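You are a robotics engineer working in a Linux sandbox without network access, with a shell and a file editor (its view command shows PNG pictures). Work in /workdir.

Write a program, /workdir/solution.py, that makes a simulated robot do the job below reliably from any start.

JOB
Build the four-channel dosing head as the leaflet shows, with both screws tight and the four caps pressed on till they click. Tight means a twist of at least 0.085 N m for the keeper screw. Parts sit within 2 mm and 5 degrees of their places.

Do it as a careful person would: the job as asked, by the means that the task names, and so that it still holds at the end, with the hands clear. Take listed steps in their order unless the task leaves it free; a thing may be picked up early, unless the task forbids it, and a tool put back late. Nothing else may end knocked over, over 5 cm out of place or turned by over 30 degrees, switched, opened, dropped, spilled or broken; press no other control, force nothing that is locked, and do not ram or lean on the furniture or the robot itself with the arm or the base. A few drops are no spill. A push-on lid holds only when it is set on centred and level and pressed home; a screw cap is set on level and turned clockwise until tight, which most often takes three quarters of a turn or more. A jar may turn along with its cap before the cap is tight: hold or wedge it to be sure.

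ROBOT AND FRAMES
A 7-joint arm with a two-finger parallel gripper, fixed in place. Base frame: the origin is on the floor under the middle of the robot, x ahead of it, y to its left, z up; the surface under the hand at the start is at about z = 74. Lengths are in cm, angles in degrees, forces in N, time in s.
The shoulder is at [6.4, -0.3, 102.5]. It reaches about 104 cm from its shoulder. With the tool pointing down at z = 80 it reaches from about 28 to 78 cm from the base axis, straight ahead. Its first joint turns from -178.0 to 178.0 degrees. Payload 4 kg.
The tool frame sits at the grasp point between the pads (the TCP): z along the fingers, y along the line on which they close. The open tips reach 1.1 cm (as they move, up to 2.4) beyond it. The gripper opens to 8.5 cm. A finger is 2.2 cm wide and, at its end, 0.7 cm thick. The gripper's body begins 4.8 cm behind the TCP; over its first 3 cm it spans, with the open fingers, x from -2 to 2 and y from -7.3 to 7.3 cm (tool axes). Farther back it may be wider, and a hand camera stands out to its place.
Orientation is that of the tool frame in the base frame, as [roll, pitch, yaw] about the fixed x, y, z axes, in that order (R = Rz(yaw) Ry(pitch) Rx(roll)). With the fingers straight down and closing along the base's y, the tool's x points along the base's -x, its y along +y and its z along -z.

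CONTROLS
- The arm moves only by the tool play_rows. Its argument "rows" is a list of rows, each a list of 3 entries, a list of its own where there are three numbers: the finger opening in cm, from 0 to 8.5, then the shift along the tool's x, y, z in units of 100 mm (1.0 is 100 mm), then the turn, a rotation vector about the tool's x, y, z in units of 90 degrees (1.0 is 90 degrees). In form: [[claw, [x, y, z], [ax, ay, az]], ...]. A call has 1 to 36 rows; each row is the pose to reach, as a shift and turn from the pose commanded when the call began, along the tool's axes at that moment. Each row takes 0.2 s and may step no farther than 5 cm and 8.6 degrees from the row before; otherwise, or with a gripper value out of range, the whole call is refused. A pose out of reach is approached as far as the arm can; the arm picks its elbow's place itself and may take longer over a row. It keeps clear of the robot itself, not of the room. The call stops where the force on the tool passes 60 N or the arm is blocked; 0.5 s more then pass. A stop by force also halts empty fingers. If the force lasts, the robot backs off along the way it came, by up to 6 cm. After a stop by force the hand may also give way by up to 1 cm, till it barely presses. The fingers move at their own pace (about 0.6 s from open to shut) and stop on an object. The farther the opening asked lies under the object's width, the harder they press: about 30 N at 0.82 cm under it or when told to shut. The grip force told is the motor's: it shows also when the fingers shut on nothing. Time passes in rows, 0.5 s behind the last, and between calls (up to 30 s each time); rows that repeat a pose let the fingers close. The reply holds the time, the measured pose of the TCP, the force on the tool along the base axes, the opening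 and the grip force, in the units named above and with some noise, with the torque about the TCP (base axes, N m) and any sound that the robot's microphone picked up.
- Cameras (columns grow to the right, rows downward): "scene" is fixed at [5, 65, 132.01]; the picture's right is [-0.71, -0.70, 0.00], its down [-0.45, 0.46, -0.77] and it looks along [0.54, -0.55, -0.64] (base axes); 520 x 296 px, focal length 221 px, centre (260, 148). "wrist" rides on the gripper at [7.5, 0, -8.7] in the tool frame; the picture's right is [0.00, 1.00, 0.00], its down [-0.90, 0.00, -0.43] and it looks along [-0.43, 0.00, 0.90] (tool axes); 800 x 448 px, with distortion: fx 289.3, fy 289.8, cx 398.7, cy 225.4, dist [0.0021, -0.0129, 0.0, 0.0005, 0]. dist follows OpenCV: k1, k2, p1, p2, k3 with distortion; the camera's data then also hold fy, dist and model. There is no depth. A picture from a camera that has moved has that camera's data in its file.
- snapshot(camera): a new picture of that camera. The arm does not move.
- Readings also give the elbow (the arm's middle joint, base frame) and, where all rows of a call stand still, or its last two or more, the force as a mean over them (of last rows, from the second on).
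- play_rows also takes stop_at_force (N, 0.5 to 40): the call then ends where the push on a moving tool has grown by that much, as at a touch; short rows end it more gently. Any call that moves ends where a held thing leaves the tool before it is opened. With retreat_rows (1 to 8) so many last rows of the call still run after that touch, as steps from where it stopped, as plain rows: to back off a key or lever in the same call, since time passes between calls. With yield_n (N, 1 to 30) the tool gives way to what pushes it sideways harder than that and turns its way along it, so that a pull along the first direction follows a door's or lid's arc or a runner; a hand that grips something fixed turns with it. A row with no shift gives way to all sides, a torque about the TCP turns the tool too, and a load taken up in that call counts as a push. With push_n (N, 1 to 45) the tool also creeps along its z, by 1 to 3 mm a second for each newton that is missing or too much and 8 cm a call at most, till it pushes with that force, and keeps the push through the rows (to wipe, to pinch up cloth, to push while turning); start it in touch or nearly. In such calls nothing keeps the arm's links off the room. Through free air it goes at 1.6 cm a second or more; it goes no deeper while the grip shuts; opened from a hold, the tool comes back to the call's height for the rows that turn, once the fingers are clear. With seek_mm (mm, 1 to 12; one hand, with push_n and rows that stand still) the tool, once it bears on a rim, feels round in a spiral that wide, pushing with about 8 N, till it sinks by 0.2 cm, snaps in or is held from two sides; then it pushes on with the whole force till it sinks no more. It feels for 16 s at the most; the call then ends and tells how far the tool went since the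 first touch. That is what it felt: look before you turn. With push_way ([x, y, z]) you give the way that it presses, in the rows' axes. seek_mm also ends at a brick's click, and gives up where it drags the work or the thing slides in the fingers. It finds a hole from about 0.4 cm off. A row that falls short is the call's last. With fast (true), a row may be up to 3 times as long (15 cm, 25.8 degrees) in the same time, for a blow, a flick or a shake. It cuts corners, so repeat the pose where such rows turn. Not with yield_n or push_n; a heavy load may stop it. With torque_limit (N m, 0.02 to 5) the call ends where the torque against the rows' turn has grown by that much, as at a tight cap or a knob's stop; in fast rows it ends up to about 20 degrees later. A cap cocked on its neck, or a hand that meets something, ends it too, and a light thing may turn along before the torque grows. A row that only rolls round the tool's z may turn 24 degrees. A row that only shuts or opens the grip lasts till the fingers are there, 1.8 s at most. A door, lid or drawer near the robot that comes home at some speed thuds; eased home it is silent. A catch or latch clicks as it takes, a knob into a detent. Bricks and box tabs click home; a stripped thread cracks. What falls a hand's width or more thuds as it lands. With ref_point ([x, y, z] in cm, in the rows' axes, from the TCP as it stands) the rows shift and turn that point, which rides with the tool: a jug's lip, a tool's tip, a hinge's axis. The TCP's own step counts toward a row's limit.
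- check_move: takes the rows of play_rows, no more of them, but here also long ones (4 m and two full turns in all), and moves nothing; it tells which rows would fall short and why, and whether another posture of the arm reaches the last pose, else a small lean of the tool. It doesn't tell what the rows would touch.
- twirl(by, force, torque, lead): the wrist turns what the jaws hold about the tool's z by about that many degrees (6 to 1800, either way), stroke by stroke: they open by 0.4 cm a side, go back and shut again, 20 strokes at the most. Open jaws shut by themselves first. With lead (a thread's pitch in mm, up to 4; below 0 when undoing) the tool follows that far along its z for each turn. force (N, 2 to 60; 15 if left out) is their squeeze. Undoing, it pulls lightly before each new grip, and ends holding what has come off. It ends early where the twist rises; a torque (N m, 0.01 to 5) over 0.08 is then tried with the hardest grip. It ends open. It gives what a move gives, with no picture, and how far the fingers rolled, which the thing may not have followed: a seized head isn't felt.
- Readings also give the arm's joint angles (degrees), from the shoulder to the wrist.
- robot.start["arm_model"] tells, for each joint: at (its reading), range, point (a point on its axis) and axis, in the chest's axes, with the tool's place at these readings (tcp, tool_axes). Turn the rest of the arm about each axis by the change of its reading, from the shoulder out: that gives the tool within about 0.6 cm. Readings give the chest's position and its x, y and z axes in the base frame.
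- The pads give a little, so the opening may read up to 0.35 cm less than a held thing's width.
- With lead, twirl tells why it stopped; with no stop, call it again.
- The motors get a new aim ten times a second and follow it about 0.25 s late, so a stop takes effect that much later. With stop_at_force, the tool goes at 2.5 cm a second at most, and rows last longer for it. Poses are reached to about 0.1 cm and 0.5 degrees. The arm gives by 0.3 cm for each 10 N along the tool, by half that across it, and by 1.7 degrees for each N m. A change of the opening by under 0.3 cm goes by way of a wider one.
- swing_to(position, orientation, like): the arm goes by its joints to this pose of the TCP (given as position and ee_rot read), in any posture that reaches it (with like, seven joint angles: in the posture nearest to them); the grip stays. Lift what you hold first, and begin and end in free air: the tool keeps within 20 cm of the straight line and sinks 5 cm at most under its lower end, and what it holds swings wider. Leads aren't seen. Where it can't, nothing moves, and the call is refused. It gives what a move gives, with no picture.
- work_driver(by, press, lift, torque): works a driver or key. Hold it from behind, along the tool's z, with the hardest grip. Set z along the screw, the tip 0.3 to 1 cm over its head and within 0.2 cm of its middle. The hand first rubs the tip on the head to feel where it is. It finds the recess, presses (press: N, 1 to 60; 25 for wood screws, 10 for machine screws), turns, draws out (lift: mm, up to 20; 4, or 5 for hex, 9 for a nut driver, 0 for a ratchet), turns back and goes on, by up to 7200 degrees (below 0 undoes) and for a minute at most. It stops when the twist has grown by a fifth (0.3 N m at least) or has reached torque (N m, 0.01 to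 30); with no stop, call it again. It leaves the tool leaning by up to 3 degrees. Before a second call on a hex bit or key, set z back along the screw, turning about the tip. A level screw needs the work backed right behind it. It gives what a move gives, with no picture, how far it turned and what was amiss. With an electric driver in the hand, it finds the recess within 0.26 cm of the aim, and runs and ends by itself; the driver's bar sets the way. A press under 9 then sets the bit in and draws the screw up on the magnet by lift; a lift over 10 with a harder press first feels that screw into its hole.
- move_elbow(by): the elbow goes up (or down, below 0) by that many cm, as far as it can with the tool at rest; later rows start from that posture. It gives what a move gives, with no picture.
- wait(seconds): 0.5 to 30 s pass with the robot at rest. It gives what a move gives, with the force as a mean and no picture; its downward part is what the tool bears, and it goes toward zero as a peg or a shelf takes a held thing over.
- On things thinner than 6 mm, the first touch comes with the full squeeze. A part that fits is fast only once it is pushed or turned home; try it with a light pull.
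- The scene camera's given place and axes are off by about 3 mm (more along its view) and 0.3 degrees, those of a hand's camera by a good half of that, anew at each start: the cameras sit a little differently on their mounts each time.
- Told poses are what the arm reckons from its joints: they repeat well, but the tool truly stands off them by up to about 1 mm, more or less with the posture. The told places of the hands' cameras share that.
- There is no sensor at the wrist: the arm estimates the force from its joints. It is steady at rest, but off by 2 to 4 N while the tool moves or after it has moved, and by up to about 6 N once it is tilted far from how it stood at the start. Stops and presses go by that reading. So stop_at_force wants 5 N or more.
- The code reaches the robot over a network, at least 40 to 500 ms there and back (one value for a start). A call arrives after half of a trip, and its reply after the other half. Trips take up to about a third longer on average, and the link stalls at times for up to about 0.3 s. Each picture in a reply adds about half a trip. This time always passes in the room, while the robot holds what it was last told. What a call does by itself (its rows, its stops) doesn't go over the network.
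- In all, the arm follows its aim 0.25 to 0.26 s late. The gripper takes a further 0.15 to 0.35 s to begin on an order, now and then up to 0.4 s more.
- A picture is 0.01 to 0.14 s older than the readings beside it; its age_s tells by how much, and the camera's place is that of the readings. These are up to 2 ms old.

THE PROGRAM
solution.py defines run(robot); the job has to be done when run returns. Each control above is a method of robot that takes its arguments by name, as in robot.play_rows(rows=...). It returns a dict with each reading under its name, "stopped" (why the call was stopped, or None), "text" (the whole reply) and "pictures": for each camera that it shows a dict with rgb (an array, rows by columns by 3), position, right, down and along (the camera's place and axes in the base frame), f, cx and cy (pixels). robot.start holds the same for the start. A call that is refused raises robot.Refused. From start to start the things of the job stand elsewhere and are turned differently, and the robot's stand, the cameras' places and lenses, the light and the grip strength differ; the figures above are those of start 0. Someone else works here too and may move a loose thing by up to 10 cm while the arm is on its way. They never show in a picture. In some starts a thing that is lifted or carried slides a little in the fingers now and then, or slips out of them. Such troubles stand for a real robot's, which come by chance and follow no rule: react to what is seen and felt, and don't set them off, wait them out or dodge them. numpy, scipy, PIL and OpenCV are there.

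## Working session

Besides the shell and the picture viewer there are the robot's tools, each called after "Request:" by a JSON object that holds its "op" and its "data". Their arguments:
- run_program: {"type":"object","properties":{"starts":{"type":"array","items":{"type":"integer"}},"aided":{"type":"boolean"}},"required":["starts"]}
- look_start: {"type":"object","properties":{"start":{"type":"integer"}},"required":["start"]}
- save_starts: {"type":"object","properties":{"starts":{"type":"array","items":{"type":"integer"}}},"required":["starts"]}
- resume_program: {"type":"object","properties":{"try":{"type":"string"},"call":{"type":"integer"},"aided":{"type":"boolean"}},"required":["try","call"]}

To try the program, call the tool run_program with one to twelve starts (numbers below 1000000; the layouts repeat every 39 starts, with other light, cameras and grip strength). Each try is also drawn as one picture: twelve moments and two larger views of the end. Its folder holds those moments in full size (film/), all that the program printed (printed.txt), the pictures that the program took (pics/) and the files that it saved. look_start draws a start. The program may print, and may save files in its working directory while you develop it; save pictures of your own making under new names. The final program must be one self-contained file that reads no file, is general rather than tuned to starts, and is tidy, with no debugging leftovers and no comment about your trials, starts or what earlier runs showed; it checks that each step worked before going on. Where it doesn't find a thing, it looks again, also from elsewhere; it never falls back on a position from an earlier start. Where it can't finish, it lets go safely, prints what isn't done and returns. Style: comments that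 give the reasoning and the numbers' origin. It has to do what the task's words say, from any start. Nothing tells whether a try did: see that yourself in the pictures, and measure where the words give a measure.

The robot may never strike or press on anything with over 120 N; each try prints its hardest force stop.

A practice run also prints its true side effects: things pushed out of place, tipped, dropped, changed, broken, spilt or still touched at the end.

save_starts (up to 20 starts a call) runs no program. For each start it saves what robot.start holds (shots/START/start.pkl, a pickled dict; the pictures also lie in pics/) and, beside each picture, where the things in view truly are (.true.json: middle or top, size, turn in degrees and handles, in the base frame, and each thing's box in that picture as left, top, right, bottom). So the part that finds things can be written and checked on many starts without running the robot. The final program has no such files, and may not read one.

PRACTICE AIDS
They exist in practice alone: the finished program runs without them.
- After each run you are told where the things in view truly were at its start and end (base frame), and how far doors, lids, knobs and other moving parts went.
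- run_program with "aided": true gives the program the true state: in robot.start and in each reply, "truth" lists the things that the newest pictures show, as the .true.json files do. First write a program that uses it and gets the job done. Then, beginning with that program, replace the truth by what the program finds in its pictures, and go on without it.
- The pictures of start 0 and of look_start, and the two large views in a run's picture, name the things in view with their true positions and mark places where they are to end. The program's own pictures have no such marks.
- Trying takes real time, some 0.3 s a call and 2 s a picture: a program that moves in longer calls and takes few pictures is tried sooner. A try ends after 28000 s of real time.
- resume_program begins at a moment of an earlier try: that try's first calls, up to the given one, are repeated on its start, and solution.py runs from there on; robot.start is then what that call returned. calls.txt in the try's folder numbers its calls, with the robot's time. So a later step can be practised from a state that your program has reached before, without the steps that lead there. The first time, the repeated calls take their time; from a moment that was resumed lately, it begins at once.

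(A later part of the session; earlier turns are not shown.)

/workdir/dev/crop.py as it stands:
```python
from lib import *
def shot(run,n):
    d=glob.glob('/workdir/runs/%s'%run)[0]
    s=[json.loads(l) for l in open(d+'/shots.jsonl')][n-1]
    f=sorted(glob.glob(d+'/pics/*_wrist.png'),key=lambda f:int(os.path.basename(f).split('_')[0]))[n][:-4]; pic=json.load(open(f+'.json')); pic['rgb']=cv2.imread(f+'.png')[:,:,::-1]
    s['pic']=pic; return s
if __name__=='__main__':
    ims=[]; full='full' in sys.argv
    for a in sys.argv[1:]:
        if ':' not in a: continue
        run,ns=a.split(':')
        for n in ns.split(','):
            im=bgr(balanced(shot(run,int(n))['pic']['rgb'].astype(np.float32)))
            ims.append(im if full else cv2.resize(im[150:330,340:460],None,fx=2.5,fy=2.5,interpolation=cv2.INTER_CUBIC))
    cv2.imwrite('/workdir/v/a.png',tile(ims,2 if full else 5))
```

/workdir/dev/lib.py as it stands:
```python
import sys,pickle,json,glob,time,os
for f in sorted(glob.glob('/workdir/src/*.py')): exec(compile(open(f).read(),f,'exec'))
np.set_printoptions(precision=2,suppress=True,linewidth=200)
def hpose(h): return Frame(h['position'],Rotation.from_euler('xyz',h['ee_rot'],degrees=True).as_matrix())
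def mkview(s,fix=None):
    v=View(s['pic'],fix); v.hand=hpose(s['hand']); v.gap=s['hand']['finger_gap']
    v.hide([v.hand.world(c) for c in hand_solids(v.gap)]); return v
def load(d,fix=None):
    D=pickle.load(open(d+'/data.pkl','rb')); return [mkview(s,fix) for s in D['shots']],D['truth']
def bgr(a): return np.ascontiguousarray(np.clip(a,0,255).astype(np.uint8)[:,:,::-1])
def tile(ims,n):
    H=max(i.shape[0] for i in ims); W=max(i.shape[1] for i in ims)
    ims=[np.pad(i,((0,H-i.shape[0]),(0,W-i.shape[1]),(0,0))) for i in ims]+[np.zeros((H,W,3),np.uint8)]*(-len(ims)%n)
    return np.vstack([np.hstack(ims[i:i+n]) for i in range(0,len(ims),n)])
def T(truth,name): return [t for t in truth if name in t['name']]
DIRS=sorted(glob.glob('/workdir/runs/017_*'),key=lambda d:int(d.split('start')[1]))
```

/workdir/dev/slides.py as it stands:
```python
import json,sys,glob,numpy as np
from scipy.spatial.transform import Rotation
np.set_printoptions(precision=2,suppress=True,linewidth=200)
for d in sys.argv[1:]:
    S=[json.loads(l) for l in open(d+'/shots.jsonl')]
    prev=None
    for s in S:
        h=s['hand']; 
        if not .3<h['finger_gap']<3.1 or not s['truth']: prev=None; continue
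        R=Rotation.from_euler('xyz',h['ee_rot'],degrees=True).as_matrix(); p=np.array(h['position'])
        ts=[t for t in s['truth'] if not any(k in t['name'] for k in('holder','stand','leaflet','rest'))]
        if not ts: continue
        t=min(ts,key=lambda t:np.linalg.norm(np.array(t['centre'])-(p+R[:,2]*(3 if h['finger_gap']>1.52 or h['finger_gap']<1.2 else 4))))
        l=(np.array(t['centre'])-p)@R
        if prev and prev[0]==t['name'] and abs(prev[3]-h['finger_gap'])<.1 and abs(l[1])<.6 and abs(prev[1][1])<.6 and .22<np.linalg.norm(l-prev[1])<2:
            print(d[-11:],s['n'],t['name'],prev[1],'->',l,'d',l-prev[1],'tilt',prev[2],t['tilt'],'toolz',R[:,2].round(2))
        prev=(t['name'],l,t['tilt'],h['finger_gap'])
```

```bash
cd /workdir; for d in runs/023_* runs/02[012]_*; do awk '/== mount/{k=$6" "$7} /== driver/{k="driver"} /^.* down /{last=$5} /went since/{w=$0; sub(/.*touch:/,"",w); getline t; split(t,a," "); print FILENAME, k, "down",last, w, "seek", a[5]}' $d/log.txt 2>/dev/null; done | sed 's/runs.//; s/.log.txt//' | cut -c1-140 | sort -k2,3 | head -70
```

```text
021_start0 blue barrel down 4.13  [-0.12, -0.14, 0.01] / stopped in row 3: it sank and bears again, or is held from two sides; the commanded
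023_start10 blue barrel down 2.2  [-0.02, -0.08, -0.03] / stopped in row 3: it sank and bears again, or is held from two sides; the commande
023_start10 blue plunger down 5.02  [-0.13, -0.17, -0.01] / stopped in row 3: it sank and bears again, or is held from two sides; the comman
023_start15 blue plunger down 4.94  [-0.09, -0.45, -5.38] / stopped in row 3: it sank and bears again, or is held from two sides; the comman
023_start10 cap -1.5 down 1.0  [0.05, -0.14, -0.8] / heard: snap / stopped in row 3: it sank and bears again, or is held from two sides; the
023_start21 cap -1.5 down 0.73  [-0.08, 0.01, -0.08] / heard: snap / stopped in row 3: it sank and bears again, or is held from two sides; t
023_start10 cap -4.5 down 0.76  [-0.08, -0.16, -0.69] / heard: snap / stopped in row 3: it sank and bears again, or is held from two sides; 
023_start21 cap -4.5 down 0.8  [-0.1, -0.03, -0.69] / heard: snap / stopped in row 3: it sank and bears again, or is held from two sides; th
023_start10 cap 1.5 down 0.73  [0.03, -0.06, -0.08] / heard: snap / stopped in row 3: it sank and bears again, or is held from two sides; th
023_start15 cap 1.5 down 0.9  [0.02, -0.26, -0.82] / heard: snap / stopped in row 3: it sank and bears again, or is held from two sides; the
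023_start21 cap 1.5 down 0.7  [-0.06, -0.02, -0.07] / heard: snap / stopped in row 3: it sank and bears again, or is held from two sides; th
023_start15 cap 4.5 down 0.94  [0.19, -0.41, -0.82] / heard: snap / stopped in row 3: it sank and bears again, or is held from two sides; th
023_start16 cap 4.5 down 0.73  [-0.03, -0.08, -0.08] / heard: snap / stopped in row 3: it sank and bears again, or is held from two sides; t
023_start21 cap 4.5 down 0.79  [-0.05, -0.05, -0.67] / heard: snap / stopped in row 3: it sank and bears again, or is held from two sides; t
023_start10 drive bar down 3.16  [0.03, -0.07, -3.29] / stopped in row 3: it sank and bears again, or is held from two sides; the commanded 
023_start2 drive bar down 3.37  [0.01, 0.13, -3.32] / stopped in row 3: it sank and bears again, or is held from two sides; the commanded po
023_start15 driver down 2.91  [0.07, -0.32, -2.99] / stopped in row 3: it sank and bears again, or is held from two sides; the commanded pos
021_start0 keeper plate down 1.35  [-0.04, -0.01, -1.35] / stopped in row 3: it sank and bears again, or is held from two sides; the command
023_start2 keeper plate down 1.41  [0.02, 0.24, -1.41] / stopped in row 3: it sank and bears again, or is held from two sides; the commanded
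023_start7 keeper plate down 1.71  [-0.25, 0.17, -1.57] / stopped in row 3: it sank and bears again, or is held from two sides; the commande
023_start7 screw -6.9 down 1.0  [-0.26, -0.19, -0.87] / stopped in row 3: it sank and bears again, or is held from two sides; the commanded 
023_start15 screw 6.9 down 0.95  [-0.02, -0.25, -0.88] / stopped in row 3: it sank and bears again, or is held from two sides; the commanded
023_start15 yellow barrel down 4.15  [-0.04, -0.01, -4.47] / stopped in row 3: it sank and bears again, or is held from two sides; the comma
023_start16 yellow barrel down 4.7  [-0.06, -0.14, 0.0] / stopped in row 3: it sank and bears again, or is held from two sides; the commande
023_start19 yellow barrel down 1.7  [0.32, 0.27, -1.02] / stopped in row 3: it sank and bears again, or is held from two sides; the commande
023_start19 yellow barrel down 4.19  [0.33, 0.3, -1.59] / stopped in row 3: it sank and bears again, or is held from two sides; the commande
023_start19 yellow barrel down 5.68  [0.1, 0.09, -0.86] seek 4.81
023_start19 yellow barrel down 5.94  [-0.14, 0.06, -0.28] seek 5.65
023_start2 yellow barrel down 4.24  [0.06, -0.03, -4.54] / stopped in row 3: it sank and bears again, or is held from two sides; the command
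023_start2 yellow barrel down 4.43  [-0.14, 0.09, 0.0] / stopped in row 3: it sank and bears again, or is held from two sides; the commanded
023_start10 yellow plunger down 2.08  [0.02, -0.11, -2.02] / stopped in row 3: it sank and bears again, or is held from two sides; the comma
023_start13 yellow plunger down 4.69  [-0.02, 0.26, -0.32] seek 4.37
023_start13 yellow plunger down 5.13  [-0.13, 0.38, -0.38] seek 4.72
023_start15 yellow plunger down 5.14  [-0.16, -0.33, -5.41] / stopped in row 3: it sank and bears again, or is held from two sides; the comm
023_start18 yellow plunger down 4.93  [-0.05, 0.05, -0.04] / stopped in row 3: it sank and bears again, or is held from two sides; the comma
023_start2 yellow plunger down 5.12  [-0.03, -0.01, -5.11] / stopped in row 3: it sank and bears again, or is held from two sides; the comma
023_start21 yellow plunger down 5.05  [-0.25, -0.23, -5.34] / stopped in row 3: it sank and bears again, or is held from two sides; the comm
```

```bash
cd /workdir; sed -n '/== driver/,$p' runs/023_start7/log.txt | grep -vE "TRUE \[" | cut -c1-190 | head -60; cd dev; python slides.py ../runs/023_* | cut -c1-150 | grep -i driver
```

```text
 622 c238 p69  == driver
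 622 c238 p69  grip (0, 0, 0.0) 0.006957838230357164
 628 c240 p70  above 0.93 [59.71 12.93 85.13] [ 0.   0.  26.3] 
 630 c242 p71       TRUE-est [ 0.11  0.24 -0.08] top 85.1 tilt 1 vs 0.0 
 639 c246 p72  gripped 1.81 [ 0.01 -0.    0.14] None [0.1, -0.1, 1.3]
 645 c249 p73  whole 0.82
 645 c249 p73  inspected 1.0 [-0.17 -0.09 -0.08] [ 0.7 -1.3 -0.6]
 645 c249 p73       TRUE-est [0.08 0.11 0.02] top 90.9 tilt 2 vs 1.4 
 650 c252 p74  head 1.0 [ 6.95 -0.01  2.  ] tip [ 0.08 -0.05 11.  ]
 712 c254 p74     > work_driver stopped: the bit has found no recess
 712 c254 p74  drive 6.9 the bit has found no recess 0.0 0.0 [6.81 0.26 2.32] [ 1.88 -1.01  0.  ] [  -2.   66. -100.   83.   68.  100.  145.]
 723 c259 p76  whole 0.96
 723 c259 p76  inspected 1.0 [ 0.01 -0.05 -0.57] [-0.6  0.5  0.9]
 723 c259 p76       TRUE-est [0.07 0.14 0.05] top 90.2 tilt 1 vs 0.6 
 729 c262 p77  head 0.94 [ 6.95 -0.01  2.  ] tip [ 0.01  0.11 11.58]
 795 c264 p77     > work_driver stopped: the bit has found no recess
 795 c264 p77  drive 6.9 the bit has found no recess 0.0 0.0 [7.   0.08 1.75] [-0.13 -2.06  0.  ] [  9.  36. -48.  84.  29.  72. 102.]
 803 c268 p79  whole 0.97
 803 c268 p79  inspected 1.0 [-0.01  0.01 -0.07] [0.2 0.2 0.1]
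 803 c268 p79       TRUE-est [0.11 0.23 0.11] top 90.8 tilt 1 vs 0.7 
 809 c271 p80  head 1.0 [ 6.95 -0.02  2.  ] tip [-0.04  0.06 11.65]
 871 c273 p80  drive 6.9 None 302.0 302.0 [6.79 0.17 2.21] [-0.12 -0.94  0.  ] [  60.   32.   39.   84.  -20.   71. -174.]
 887 c275 p81  drive 6.9 None 196.0 498.0 [ 6.44 -0.08  1.59] [1.56 0.98 0.  ] [ 20.  32. -24.  82.  11.  69. -90.]
 895 c279 p83  whole 0.96
 895 c279 p83  inspected 1.0 [ 0.03  0.01 -0.39] [-0.2 -0.  -0. ]
 895 c279 p83       TRUE-est [0.13 0.16 0.03] top 90.5 tilt 1 vs 0.7 
 900 c282 p84  head 1.0 [-6.88 -0.04  2.  ] tip [ 0.    0.09 12.04]
 958 c284 p84     > work_driver stopped: the bit has found no recess
 958 c284 p84  drive -6.9 the bit has found no recess 453.0 453.0 [-7.1   0.04  1.9 ] [ 0.32 -0.24  0.  ] [  60.   29.   13.   83.   -7.   69. -173.]
 968 c288 p86  whole 0.92
 968 c288 p86  inspected 1.0 [-0.02 -0.03 -0.  ] [0.3 0.1 0.1]
 968 c288 p86       TRUE-est [0.11 0.16 0.06] top 90.8 tilt 1 vs 0.7 
 973 c291 p87  head 1.0 [-6.87 -0.01  1.87] tip [-0.03  0.07 12.04]
1036 c294 p87  drive -6.9 None 341.0 794.0 [-6.99 -0.02  1.93] [ 0.32 -0.39  0.  ] [  77.   32.   41.   84.  -22.   72. -174.]
1085 c296 p88     > work_driver stopped: the twist has grown
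1085 c296 p88  drive -6.9 the twist has grown 820.0 1614.0 [-7.15 -0.04  0.79] [ 0.58 -0.03  0.  ] [  42.   30.  -15.   83.    8.   67. -120.]
1099 c298 p89  drive -6.9 None -199.0 -199.0 [-6.88  0.05  0.9 ] [-0.23 -0.44  0.  ] [ 19.  43. -62.  82.  39.  78.  69.]
1107 c302 p91  whole 0.97
1107 c302 p91  inspected 1.0 [0.04 0.01 0.04] [-0.2  0.1  0. ]
1107 c302 p91       TRUE-est [0.12 0.14 0.08] top 90.8 tilt 1 vs 0.6 
1113 c305 p92  head 1.0 [6.96 0.03 1.86] tip [-0.    0.09 12.  ]
1187 c309 p92  drive 6.9 None 573.0 573.0 [ 6.64 -0.04  2.26] [ 0.04 -0.45  0.  ] [  51.   29.   24.   83.  -12.   70. -174.]
1212 c311 p93     > work_driver stopped: the twist has grown
1212 c311 p93  drive 6.9 the twist has grown 137.0 710.0 [6.75 0.06 1.74] [ 1.05 -0.34  0.  ] [  27.   29.  -13.   83.    6.   68. -149.]
1221 c315 p95  whole 0.93
1221 c315 p95  inspected 1.0 [ 0.06  0.   -0.73] [-0.1  0.5  0. ]
1221 c315 p95       TRUE-est [-0.02  0.14 -0.04] top 90.0 tilt 0 vs 0.2 
1227 c318 p96  head 1.0 [-6.88 -0.02  1.5 ] tip [-0.02  0.11 12.73]
1258 c320 p96     > work_driver stopped: the twist has grown
1258 c320 p96  drive -6.9 the twist has grown 25.0 25.0 [-7.06  0.09  1.  ] [ 0.07 -0.64  0.  ] [  65.   29.   21.   83.  -10.   69. -166.]
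1266 c323 p97     > play_rows heard: thud / stopped in row 29: the held thing left the tool; the commanded pose is now the measured one
1268 c324 p97  TROUBLE the part slipped out of the fingers [ 49.6   42.64 103.78] [40.4, 45.3, -11.8, 40.7, 8.5, 94.4, -7.9]
1302 c342 p105 leads [([54.5, 44.6, 77.5], 1.0), ([52.5, 45.0, 88.8], 0.55), ([57.6, 41.0, 85.3], 0.45)] 0
1302 c342 p105      ALL {((50.6, 44.2, 75.9), (71.4, 80.4), 9.0, 72)}
1330 c349 p108 examined 0.38 3 [55.75 44.93 77.55] [0.94 0.16 0.31]
1330 c349 p108      TRUE-est [0.11 0.09 0.01] top 80.4 tilt 72 vs 72.1 
1351 c355 p111 examined 0.12 3 [52.64 45.76 88.5 ] [-0.75 -0.56  0.35]
1351 c355 p111      TRUE-est [  6.08   4.61 -10.73] top 80.4 tilt 72 vs 69.7 BIG
1392 c372 p119 leads [] 0
1392 c372 p119      ALL set()
023_start10 68 green hex driver [0.07 0.05 5.7 ] -> [ 0.09 -0.09  6.34] d [ 0.02 -0.14  0.64] tilt 0 2 toolz [ 0. -0. -1.]
023_start15 77 green hex driver [0.1  0.12 5.58] -> [ 0.23 -0.04  5.89] d [ 0.14 -0.16  0.31] tilt 1 2 toolz [-0. -0. -1.]
023_start15 78 green hex driver [ 0.23 -0.04  5.89] -> [ 0.17 -0.03  6.59] d [-0.06  0.    0.7 ] tilt 2 2 toolz [-0.  0. -1.]
023_start15 83 green hex driver [0.13 0.15 6.59] -> [ 0.22 -0.06  6.93] d [ 0.09 -0.21  0.34] tilt 1 2 toolz [-0. -0. -1.]
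023_start15 91 green hex driver [ 0.14 -0.12  6.96] -> [ 0.12 -0.03  7.4 ] d [-0.02  0.08  0.44] tilt 2 2 toolz [ 0. -0. -1.]
023_start16 63 green hex driver [0.08 0.09 5.57] -> [ 0.04 -0.12  5.61] d [-0.05 -0.21  0.04] tilt 1 1 toolz [ 0.01  0.   -1.  ]
023_start21 79 green hex driver [0.07 0.14 5.66] -> [0.23 0.16 5.87] d [0.17 0.02 0.21] tilt 1 1 toolz [ 0.01  0.01 -1.  ]
023_start21 80 green hex driver [0.23 0.16 5.87] -> [ 0.01 -0.01  5.61] d [-0.22 -0.17 -0.26] tilt 1 0 toolz [-0.01  0.01 -1.  ]
/023_start7 81 green hex driver [-0.03 -0.09  6.19] -> [0.11 0.09 6.23] d [0.14 0.18 0.04] tilt 1 1 toolz [ 0.02 -0.   -1.  ]
/023_start7 83 green hex driver [0.07 0.03 6.2 ] -> [ 0.06 -0.06  6.62] d [-0.   -0.09  0.42] tilt 1 1 toolz [ 0. -0. -1.]
/023_start7 93 green hex driver [ 0.05 -0.05  6.58] -> [0.07 0.04 7.03] d [0.02 0.09 0.45] tilt 0 0 toolz [ 0.01  0.   -1.  ]
```

```bash
cd /workdir/dev; python crop.py 023_start13:102,103 023_start19:25,26 full
```

```text
(no output)
```

View /workdir/v/a.png

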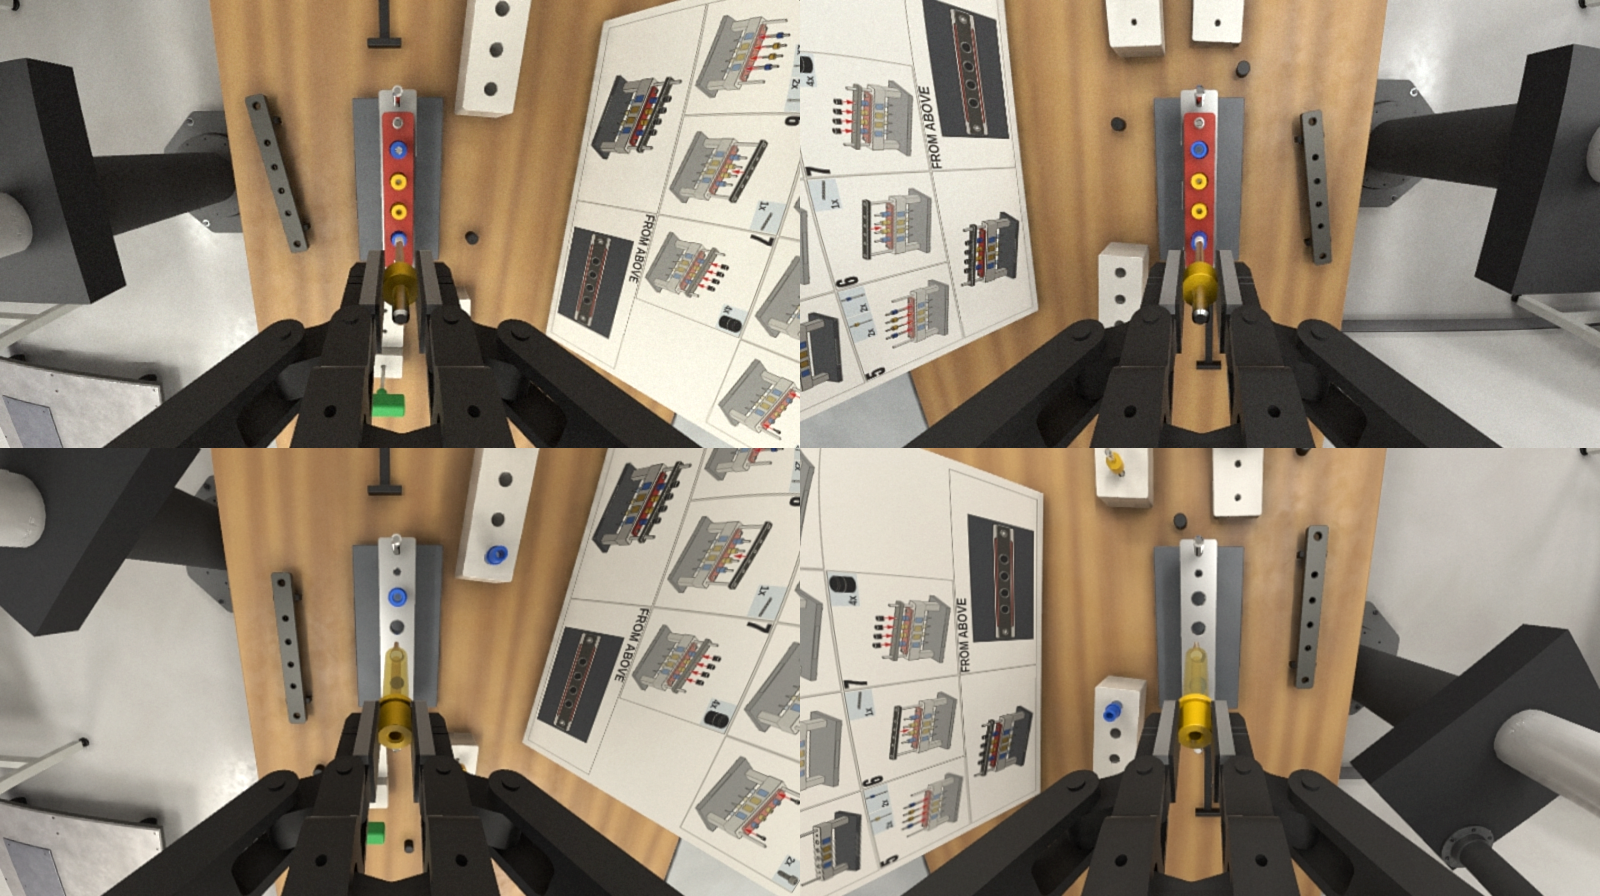

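```bash
cd /workdir; for d in runs/023_*; do echo -n "$(basename $d): "; sed -n '/== driver/,/== mount/p' $d/log.txt | awk '/gripped/{printf "[G %s] ", $9} / whole /{w=1} / head /{t=$0; sub(/.*tip/,"",t); gsub(/[][]/,"",t); split(t,a," "); e=1} / drive [-6]/{ if(e){printf "%s%s(%s,%s) ", w?"w":"d", ($0~/no recess/)?"MISS":"ok", a[1],a[2]; e=0; w=0}}'; echo; done
```

```text
023_start10: [G ]] wok(0.05,-0.02) wMISS(0.01,-0.13) wok(0.11,-0.13) wok(0.1,-0.17) wok(0.1,-0.08) wok(0.08,-0.15) 
023_start13: [G -0.030387176089016334] dok(0.17,-0.) dok(0.16,-0.06) dok(0.17,-0.05) dok(0.18,-0.04) dok(0.16,-0.02) 
023_start15: [G None] wMISS(0.17,0.07) wMISS(0.15,-0.1) wMISS(0.19,-0.08) wMISS(0.26,-0.06) wok(0.22,-0.07) wMISS(0.2,-0.11) wok(0.1,-0.1) [G -0.015048419216393983] wok(-0.07,-0.03) dok(0.09,-0.1) dok(0.07,-0.12) dok(0.07,-0.12) 
023_start16: [G -0.00996801618897628] dMISS(0.16,-0.09) dok(0.19,-0.08) dok(0.17,-0.06) dok(0.15,-0.1) dok(0.07,-0.05) dok(0.05,-0.06) 
023_start18: [G None] wok(0.09,-0.05) wMISS(-0.16,0.01) wok(-0.16,0.07) wok(-0.18,0.08) wok(-0.16,0.05) wok(-0.08,0.04) 
023_start19: 
023_start2: [G None] wMISS(0.19,0.05) wok(0.2,0.08) wok(0.22,0.1) wMISS(0.21,0.05) wMISS(0.25,0.07) wok(0.26,0.04) wok(0.23,0.13) wok(0.25,0.09) wok(0.31,0.07) wok(0.28,0.08) wok(0.32,0.07) wok(0.29,0.09) 
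023_start21: [G ]] wMISS(0.09,0.02) wMISS(0.11,-0.07) wok(0.06,-0.06) wMISS(0.06,-0.08) wok(0.09,-0.14) wok(0.14,-0.1) wok(0.15,-0.05) wok(0.17,-0.1) 
023_start7: [G 0.14]] wMISS(0.08,-0.05) wMISS(0.01,0.11) wok(-0.04,0.06) wMISS(0.,0.09) wok(-0.03,0.07) wok(-0.,0.09) wok(-0.02,0.11) 
023_start8: [G None] wok(0.14,-0.01) wok(0.22,-0.1) wok(0.18,-0.1) wok(0.23,-0.08) wok(0.19,-0.09) wok(0.17,-0.11) wok(0.2,-0.11) wok(0.23,-0.08) wok(0.26,-0.08) wok(0.28,-0.06) 
```

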